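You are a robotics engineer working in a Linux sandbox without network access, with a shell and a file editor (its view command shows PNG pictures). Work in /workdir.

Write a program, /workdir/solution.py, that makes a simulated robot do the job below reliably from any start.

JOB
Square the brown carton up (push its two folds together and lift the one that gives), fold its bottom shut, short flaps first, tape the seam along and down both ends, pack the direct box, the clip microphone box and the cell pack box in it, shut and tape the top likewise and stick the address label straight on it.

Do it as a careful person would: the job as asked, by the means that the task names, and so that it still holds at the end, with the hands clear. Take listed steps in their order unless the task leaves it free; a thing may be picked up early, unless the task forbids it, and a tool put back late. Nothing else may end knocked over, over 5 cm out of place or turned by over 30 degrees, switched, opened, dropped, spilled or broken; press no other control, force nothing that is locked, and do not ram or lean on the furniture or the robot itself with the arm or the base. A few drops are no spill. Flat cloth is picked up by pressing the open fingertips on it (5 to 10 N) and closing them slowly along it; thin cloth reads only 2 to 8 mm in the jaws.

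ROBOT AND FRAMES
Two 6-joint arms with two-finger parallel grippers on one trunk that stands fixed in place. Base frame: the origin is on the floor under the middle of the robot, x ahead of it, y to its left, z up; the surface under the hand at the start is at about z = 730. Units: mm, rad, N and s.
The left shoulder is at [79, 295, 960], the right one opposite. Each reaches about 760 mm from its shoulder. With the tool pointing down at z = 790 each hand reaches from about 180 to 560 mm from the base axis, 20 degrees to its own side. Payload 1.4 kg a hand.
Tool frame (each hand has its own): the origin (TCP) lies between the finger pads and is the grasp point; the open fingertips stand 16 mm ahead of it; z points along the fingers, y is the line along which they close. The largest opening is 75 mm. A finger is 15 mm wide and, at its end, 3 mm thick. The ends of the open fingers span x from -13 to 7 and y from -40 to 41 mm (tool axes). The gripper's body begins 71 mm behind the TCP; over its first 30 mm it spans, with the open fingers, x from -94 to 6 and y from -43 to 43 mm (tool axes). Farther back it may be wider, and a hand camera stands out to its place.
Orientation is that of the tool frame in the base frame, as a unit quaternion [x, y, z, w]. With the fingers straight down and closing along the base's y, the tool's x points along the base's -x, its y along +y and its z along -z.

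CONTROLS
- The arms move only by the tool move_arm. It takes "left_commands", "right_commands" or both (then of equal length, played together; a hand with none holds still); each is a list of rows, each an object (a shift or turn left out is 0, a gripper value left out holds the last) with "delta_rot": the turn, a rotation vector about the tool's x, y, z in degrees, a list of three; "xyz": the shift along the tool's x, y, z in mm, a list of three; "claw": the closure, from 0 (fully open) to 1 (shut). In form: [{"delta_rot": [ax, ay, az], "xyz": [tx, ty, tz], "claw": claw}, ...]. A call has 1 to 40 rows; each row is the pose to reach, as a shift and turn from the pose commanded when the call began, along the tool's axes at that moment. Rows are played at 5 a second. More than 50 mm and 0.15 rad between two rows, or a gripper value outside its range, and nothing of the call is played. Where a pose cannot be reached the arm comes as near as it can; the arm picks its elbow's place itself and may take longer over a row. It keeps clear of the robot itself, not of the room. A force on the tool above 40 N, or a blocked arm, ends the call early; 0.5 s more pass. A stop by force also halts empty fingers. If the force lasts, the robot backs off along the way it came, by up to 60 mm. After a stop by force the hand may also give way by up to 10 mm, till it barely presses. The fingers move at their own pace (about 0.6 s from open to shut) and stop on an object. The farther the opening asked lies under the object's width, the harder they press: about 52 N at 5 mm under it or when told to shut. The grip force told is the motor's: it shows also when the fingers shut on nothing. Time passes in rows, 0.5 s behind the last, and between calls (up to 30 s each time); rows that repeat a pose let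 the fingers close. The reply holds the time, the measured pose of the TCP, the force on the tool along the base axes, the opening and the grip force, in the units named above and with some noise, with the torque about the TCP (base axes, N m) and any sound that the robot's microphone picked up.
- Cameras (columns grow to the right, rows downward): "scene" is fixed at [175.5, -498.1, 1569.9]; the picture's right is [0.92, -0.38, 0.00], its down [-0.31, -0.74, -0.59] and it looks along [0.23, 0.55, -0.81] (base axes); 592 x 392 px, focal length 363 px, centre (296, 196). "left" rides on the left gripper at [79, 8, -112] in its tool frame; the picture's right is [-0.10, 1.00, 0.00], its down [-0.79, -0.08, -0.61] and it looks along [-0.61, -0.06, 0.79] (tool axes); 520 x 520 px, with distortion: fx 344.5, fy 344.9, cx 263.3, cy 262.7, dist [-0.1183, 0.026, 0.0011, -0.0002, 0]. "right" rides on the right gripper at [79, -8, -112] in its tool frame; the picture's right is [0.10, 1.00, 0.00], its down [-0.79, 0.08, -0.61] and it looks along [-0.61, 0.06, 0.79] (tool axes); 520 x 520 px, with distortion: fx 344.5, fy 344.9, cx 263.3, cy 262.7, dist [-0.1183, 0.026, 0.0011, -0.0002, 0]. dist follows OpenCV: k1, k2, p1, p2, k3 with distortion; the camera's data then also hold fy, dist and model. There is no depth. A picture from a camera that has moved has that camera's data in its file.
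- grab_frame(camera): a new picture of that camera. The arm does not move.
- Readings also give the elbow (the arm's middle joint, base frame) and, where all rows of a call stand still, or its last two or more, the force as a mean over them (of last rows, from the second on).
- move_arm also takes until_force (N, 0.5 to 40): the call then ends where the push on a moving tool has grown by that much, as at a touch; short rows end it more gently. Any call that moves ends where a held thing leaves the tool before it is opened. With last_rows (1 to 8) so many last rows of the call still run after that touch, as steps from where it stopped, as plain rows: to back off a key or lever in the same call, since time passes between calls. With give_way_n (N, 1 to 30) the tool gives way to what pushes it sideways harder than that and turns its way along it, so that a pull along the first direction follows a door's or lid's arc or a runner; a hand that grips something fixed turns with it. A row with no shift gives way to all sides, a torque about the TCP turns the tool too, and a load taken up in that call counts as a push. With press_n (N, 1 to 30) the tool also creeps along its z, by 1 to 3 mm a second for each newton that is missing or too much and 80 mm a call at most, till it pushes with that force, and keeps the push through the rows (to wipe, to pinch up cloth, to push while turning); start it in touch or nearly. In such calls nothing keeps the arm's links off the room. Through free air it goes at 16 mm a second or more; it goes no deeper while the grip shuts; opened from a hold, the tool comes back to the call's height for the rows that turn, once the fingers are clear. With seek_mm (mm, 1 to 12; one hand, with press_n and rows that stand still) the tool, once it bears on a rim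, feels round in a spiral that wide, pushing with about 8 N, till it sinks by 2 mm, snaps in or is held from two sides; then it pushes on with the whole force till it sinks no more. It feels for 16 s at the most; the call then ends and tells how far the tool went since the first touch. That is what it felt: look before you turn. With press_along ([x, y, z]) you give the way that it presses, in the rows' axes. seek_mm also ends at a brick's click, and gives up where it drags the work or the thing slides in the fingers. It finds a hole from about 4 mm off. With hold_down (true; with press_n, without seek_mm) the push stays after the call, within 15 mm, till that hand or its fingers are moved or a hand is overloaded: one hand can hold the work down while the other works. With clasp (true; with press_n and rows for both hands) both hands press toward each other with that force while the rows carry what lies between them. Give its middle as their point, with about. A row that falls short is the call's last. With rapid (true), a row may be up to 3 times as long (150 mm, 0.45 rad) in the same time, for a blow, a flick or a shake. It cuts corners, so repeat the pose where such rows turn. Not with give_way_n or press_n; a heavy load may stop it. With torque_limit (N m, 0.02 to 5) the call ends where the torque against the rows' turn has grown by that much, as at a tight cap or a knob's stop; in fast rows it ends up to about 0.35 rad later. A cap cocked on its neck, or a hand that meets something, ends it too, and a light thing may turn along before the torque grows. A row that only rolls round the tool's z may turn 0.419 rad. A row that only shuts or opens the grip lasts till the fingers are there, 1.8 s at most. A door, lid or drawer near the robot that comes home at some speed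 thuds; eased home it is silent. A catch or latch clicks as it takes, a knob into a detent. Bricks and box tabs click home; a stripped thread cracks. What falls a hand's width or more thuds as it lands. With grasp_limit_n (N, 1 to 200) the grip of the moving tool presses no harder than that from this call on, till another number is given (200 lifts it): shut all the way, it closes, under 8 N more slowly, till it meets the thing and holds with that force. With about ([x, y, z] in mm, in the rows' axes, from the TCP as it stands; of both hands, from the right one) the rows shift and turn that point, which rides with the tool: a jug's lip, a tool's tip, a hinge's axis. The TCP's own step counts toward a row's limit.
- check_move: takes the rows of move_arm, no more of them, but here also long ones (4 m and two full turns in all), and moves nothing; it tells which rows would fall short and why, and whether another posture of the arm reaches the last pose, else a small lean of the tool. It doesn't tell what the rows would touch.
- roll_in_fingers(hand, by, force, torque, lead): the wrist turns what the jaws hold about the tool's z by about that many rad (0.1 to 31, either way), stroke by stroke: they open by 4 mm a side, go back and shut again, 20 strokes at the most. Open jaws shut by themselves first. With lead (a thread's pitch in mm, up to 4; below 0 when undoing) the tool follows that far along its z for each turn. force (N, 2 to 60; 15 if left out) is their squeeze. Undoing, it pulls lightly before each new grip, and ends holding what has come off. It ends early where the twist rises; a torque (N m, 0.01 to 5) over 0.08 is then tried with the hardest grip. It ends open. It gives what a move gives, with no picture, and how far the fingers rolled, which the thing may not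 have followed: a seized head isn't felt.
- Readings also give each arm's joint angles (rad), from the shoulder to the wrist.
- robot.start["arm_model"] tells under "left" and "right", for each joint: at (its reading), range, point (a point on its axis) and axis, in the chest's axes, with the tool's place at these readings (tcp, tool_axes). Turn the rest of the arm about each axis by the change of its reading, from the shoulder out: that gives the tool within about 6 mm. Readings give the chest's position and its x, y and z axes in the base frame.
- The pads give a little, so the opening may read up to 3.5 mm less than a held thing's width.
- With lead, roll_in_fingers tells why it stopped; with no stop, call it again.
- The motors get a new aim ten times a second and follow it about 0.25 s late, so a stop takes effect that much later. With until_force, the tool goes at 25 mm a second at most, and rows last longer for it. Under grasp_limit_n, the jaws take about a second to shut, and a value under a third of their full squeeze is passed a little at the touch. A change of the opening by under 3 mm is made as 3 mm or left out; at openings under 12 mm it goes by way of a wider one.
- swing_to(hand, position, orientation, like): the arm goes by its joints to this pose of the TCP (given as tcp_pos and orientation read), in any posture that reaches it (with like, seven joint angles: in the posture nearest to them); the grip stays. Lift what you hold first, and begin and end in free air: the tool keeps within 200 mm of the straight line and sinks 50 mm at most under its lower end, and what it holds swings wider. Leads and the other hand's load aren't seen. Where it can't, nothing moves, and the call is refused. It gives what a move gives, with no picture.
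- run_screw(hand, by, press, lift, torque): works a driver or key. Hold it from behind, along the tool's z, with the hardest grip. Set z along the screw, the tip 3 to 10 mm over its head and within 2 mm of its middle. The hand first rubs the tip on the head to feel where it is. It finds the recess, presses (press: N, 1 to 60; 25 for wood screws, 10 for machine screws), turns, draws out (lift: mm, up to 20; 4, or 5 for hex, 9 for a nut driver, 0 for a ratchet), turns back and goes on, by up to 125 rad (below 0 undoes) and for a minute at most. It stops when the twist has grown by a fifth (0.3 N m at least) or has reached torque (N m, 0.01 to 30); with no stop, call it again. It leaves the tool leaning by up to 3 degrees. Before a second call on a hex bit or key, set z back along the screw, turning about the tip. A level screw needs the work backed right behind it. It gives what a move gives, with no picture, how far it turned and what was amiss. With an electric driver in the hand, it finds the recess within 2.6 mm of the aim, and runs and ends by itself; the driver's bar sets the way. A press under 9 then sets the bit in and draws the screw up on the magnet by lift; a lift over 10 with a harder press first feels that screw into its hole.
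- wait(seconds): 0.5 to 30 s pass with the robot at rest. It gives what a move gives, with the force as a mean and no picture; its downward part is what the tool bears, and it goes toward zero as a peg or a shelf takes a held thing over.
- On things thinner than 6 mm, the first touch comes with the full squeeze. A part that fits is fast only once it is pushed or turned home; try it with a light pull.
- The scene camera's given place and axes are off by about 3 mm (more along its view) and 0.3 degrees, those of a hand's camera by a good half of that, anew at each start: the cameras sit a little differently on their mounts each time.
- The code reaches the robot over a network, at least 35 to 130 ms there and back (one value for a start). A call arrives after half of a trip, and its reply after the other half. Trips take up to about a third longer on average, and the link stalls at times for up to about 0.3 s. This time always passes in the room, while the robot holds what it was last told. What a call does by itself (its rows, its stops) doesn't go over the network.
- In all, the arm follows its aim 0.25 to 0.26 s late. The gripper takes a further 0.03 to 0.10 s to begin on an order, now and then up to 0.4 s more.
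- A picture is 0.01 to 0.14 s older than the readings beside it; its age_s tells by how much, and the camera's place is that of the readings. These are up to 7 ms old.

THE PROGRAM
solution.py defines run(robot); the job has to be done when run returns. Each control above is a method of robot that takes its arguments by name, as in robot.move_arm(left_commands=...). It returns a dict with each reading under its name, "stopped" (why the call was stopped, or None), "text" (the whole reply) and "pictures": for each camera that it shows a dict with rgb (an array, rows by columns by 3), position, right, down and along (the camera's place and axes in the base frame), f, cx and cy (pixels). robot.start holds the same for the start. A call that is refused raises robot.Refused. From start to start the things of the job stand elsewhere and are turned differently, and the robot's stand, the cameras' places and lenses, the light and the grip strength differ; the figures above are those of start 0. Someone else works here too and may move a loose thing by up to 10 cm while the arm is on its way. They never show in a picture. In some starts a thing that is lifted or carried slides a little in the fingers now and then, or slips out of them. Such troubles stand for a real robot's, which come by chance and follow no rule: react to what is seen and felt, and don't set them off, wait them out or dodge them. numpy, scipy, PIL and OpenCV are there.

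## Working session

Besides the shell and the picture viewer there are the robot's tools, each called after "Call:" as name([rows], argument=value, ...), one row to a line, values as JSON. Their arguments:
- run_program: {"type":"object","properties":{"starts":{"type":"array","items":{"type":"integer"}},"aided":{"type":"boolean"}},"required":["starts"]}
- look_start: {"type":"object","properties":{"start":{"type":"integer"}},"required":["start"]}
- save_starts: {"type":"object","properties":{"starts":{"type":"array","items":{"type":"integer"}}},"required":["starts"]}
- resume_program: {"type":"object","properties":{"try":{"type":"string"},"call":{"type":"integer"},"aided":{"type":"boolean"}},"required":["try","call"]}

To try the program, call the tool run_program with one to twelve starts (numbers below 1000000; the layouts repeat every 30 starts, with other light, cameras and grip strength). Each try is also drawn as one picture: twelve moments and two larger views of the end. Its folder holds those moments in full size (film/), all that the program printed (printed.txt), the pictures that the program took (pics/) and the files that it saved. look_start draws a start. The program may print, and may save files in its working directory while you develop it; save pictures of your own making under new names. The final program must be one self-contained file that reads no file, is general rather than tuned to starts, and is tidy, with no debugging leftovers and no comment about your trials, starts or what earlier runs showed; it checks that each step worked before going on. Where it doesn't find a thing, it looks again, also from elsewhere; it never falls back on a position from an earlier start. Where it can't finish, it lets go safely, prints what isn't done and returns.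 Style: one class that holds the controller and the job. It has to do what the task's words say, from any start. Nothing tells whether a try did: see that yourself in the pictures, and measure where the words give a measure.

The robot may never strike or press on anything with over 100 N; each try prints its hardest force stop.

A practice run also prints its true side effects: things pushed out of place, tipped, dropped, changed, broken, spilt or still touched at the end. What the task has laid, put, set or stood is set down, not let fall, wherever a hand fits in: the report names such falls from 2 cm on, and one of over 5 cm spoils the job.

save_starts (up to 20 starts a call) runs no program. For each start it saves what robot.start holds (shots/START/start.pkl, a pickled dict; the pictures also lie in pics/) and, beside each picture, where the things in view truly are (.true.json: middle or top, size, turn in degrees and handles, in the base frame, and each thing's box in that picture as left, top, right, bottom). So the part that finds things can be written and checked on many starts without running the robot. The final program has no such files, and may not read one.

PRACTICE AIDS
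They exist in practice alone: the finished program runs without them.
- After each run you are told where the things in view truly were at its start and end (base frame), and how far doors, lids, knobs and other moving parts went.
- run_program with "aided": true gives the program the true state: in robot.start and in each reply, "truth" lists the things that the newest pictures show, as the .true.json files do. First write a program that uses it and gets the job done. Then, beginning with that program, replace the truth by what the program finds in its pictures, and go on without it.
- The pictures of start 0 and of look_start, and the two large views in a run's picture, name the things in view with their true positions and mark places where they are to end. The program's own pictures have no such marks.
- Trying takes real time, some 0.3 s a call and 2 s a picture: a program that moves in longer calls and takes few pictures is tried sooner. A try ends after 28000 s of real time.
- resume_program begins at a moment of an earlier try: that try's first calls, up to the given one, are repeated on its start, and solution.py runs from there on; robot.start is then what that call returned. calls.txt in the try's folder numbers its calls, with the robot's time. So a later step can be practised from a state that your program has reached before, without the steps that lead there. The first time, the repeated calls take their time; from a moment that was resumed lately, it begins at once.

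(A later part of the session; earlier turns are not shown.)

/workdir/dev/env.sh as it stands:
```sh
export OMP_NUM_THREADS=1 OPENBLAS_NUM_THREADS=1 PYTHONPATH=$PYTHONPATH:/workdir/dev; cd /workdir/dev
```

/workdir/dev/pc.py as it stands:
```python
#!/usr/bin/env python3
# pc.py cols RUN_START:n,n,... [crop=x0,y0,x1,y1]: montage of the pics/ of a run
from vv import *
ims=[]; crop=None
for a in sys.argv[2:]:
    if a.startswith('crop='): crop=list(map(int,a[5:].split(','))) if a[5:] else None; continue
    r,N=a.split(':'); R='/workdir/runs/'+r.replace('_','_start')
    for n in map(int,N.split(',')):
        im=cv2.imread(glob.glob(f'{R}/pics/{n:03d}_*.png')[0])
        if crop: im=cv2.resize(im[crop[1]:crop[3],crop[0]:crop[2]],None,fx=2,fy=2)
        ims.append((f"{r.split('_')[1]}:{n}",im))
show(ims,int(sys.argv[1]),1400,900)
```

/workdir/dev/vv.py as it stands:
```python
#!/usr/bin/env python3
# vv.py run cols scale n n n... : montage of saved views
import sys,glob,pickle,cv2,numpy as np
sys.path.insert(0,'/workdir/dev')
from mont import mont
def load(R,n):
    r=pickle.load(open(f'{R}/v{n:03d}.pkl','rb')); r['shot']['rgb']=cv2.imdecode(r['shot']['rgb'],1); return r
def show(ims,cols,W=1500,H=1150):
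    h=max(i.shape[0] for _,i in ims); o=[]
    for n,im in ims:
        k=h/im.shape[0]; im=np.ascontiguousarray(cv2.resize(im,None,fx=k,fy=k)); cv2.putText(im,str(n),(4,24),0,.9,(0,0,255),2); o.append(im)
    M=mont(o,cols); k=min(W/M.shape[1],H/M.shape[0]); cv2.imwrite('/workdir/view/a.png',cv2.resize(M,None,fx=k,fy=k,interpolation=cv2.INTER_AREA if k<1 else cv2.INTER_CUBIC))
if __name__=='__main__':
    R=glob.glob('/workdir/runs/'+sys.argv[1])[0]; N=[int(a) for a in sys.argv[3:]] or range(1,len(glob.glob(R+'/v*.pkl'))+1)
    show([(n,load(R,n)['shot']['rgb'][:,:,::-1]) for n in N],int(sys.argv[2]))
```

View /workdir/view/ends.png

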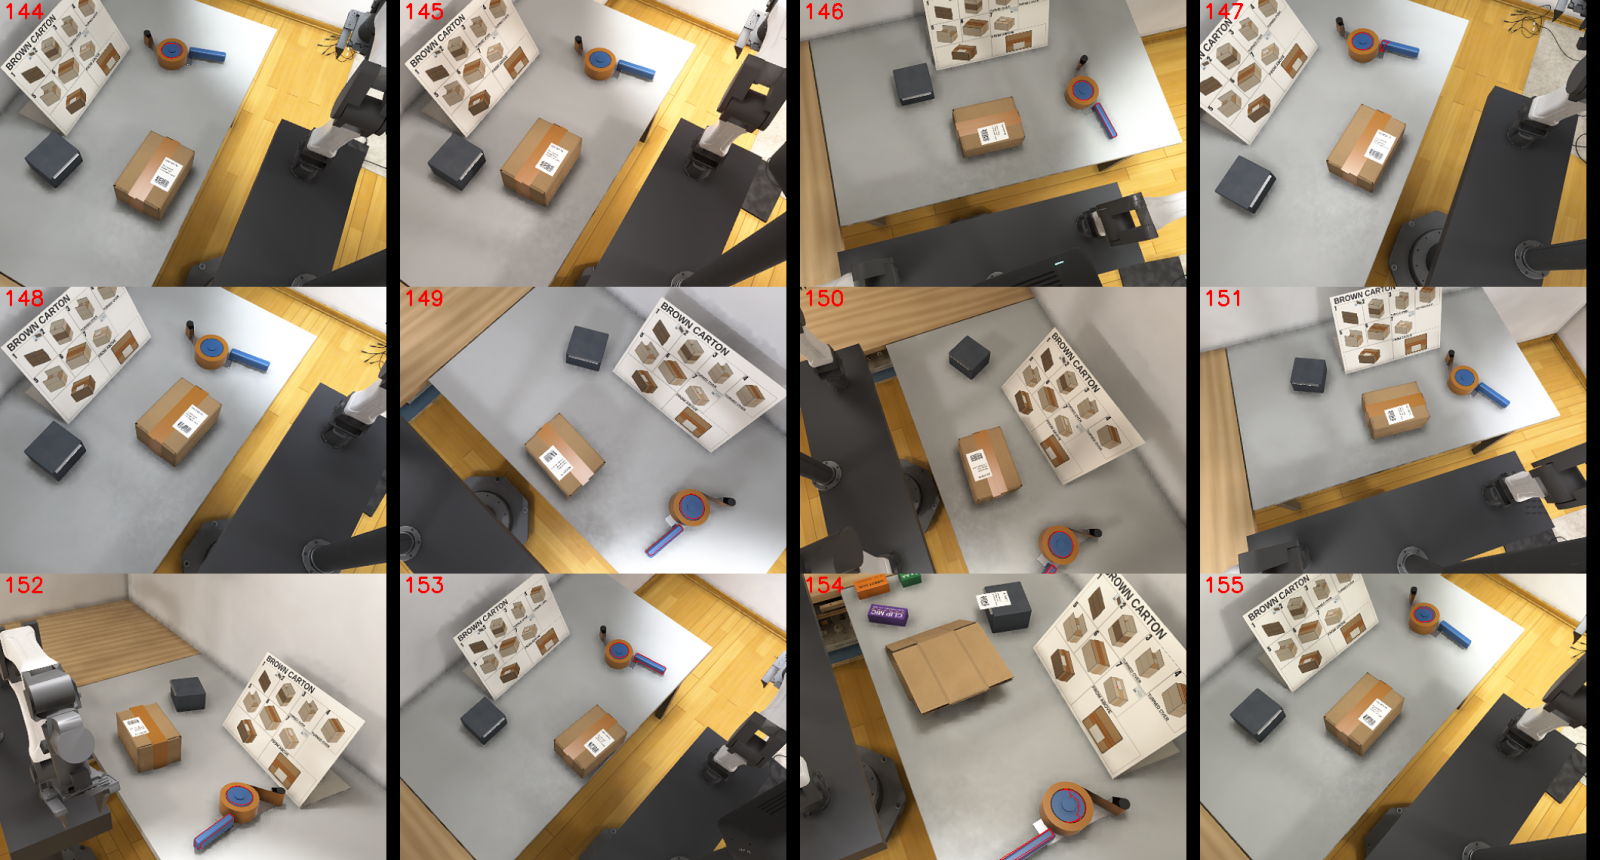

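View /workdir/view/a.png

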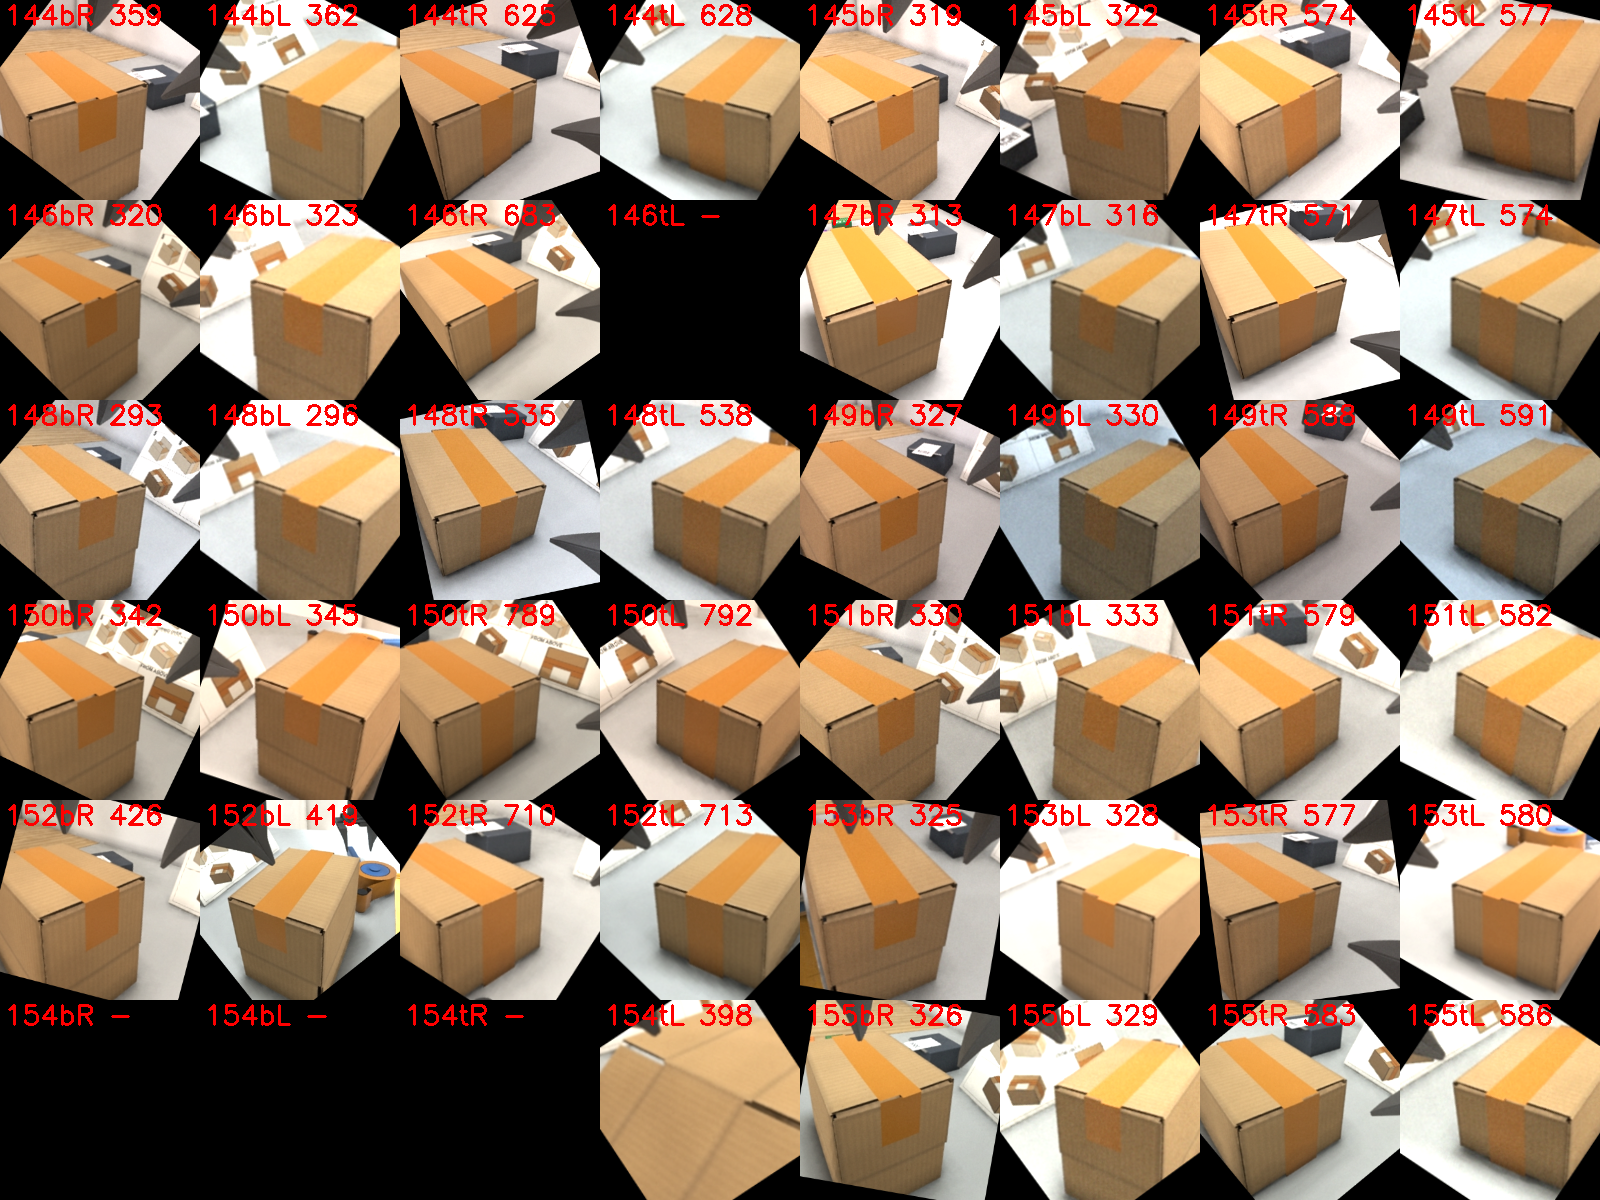

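View /workdir/runs/106_start154/film.png

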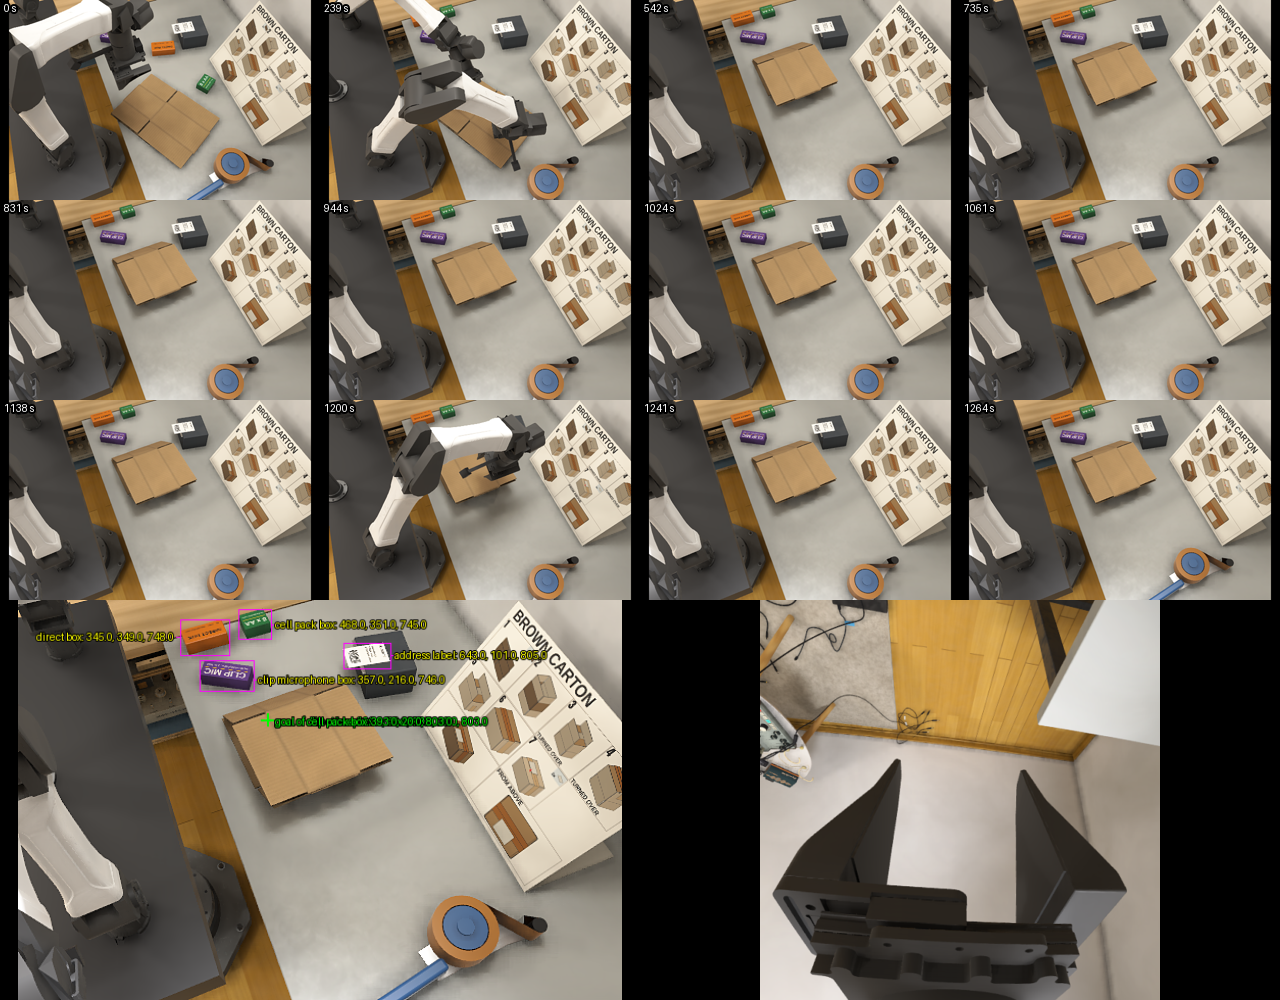

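```bash
. /workdir/dev/env.sh; N=$(ls ../runs/106_start146/pics | grep "left.png" | awk -F_ '$1>683{print $1+0}' | head -1); L=$(ls ../runs/106_start146/pics | grep "left.png" | tail -1 | cut -c1-3); python3 pc.py 3 106_146:683,$N,$L; cd /workdir; cmp solution.py runs/106_start155/solution.py && echo "same as the build that was run"; grep -n "^class \|^def run\|^import\|^from" solution.py; grep -n -i "open(\|pickle\|truth\|debug\|TODO\|trial\|start [0-9]\|run [0-9]" solution.py; grep -n "print(" solution.py; awk 'length>120' solution.py | wc -l
```

```text
same as the build that was run
6:import copy
7:import itertools
8:from contextlib import contextmanager
9:from functools import cache
10:from types import SimpleNamespace
12:import cv2
13:import numpy as np
14:from scipy.sparse.csgraph import dijkstra
15:from scipy.spatial.transform import Rotation
577:class Packer:
2839:def run(robot):
2753:        print(f'The label is {abs(found[1]):.0f} degrees off the line of the seam.')
2822:                print(f'Trying to {name}: {trouble}.')
2834:            print('Not done: ' + '; '.join(name for name, _ in steps) + '.')
2836:            print('The carton is packed, shut, taped and labelled.')
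0
```

View /workdir/view/a.png

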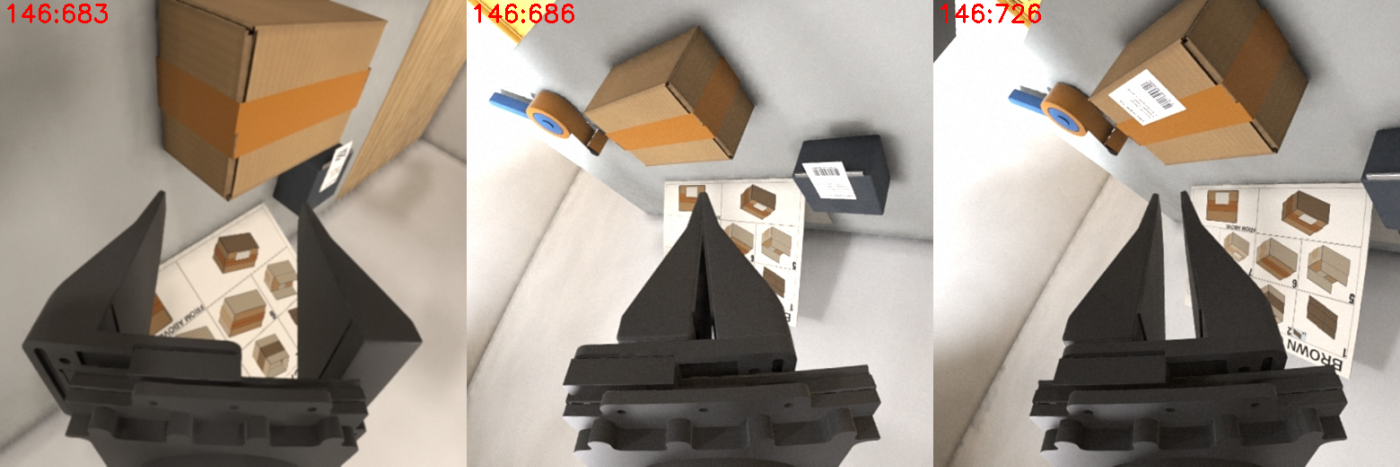

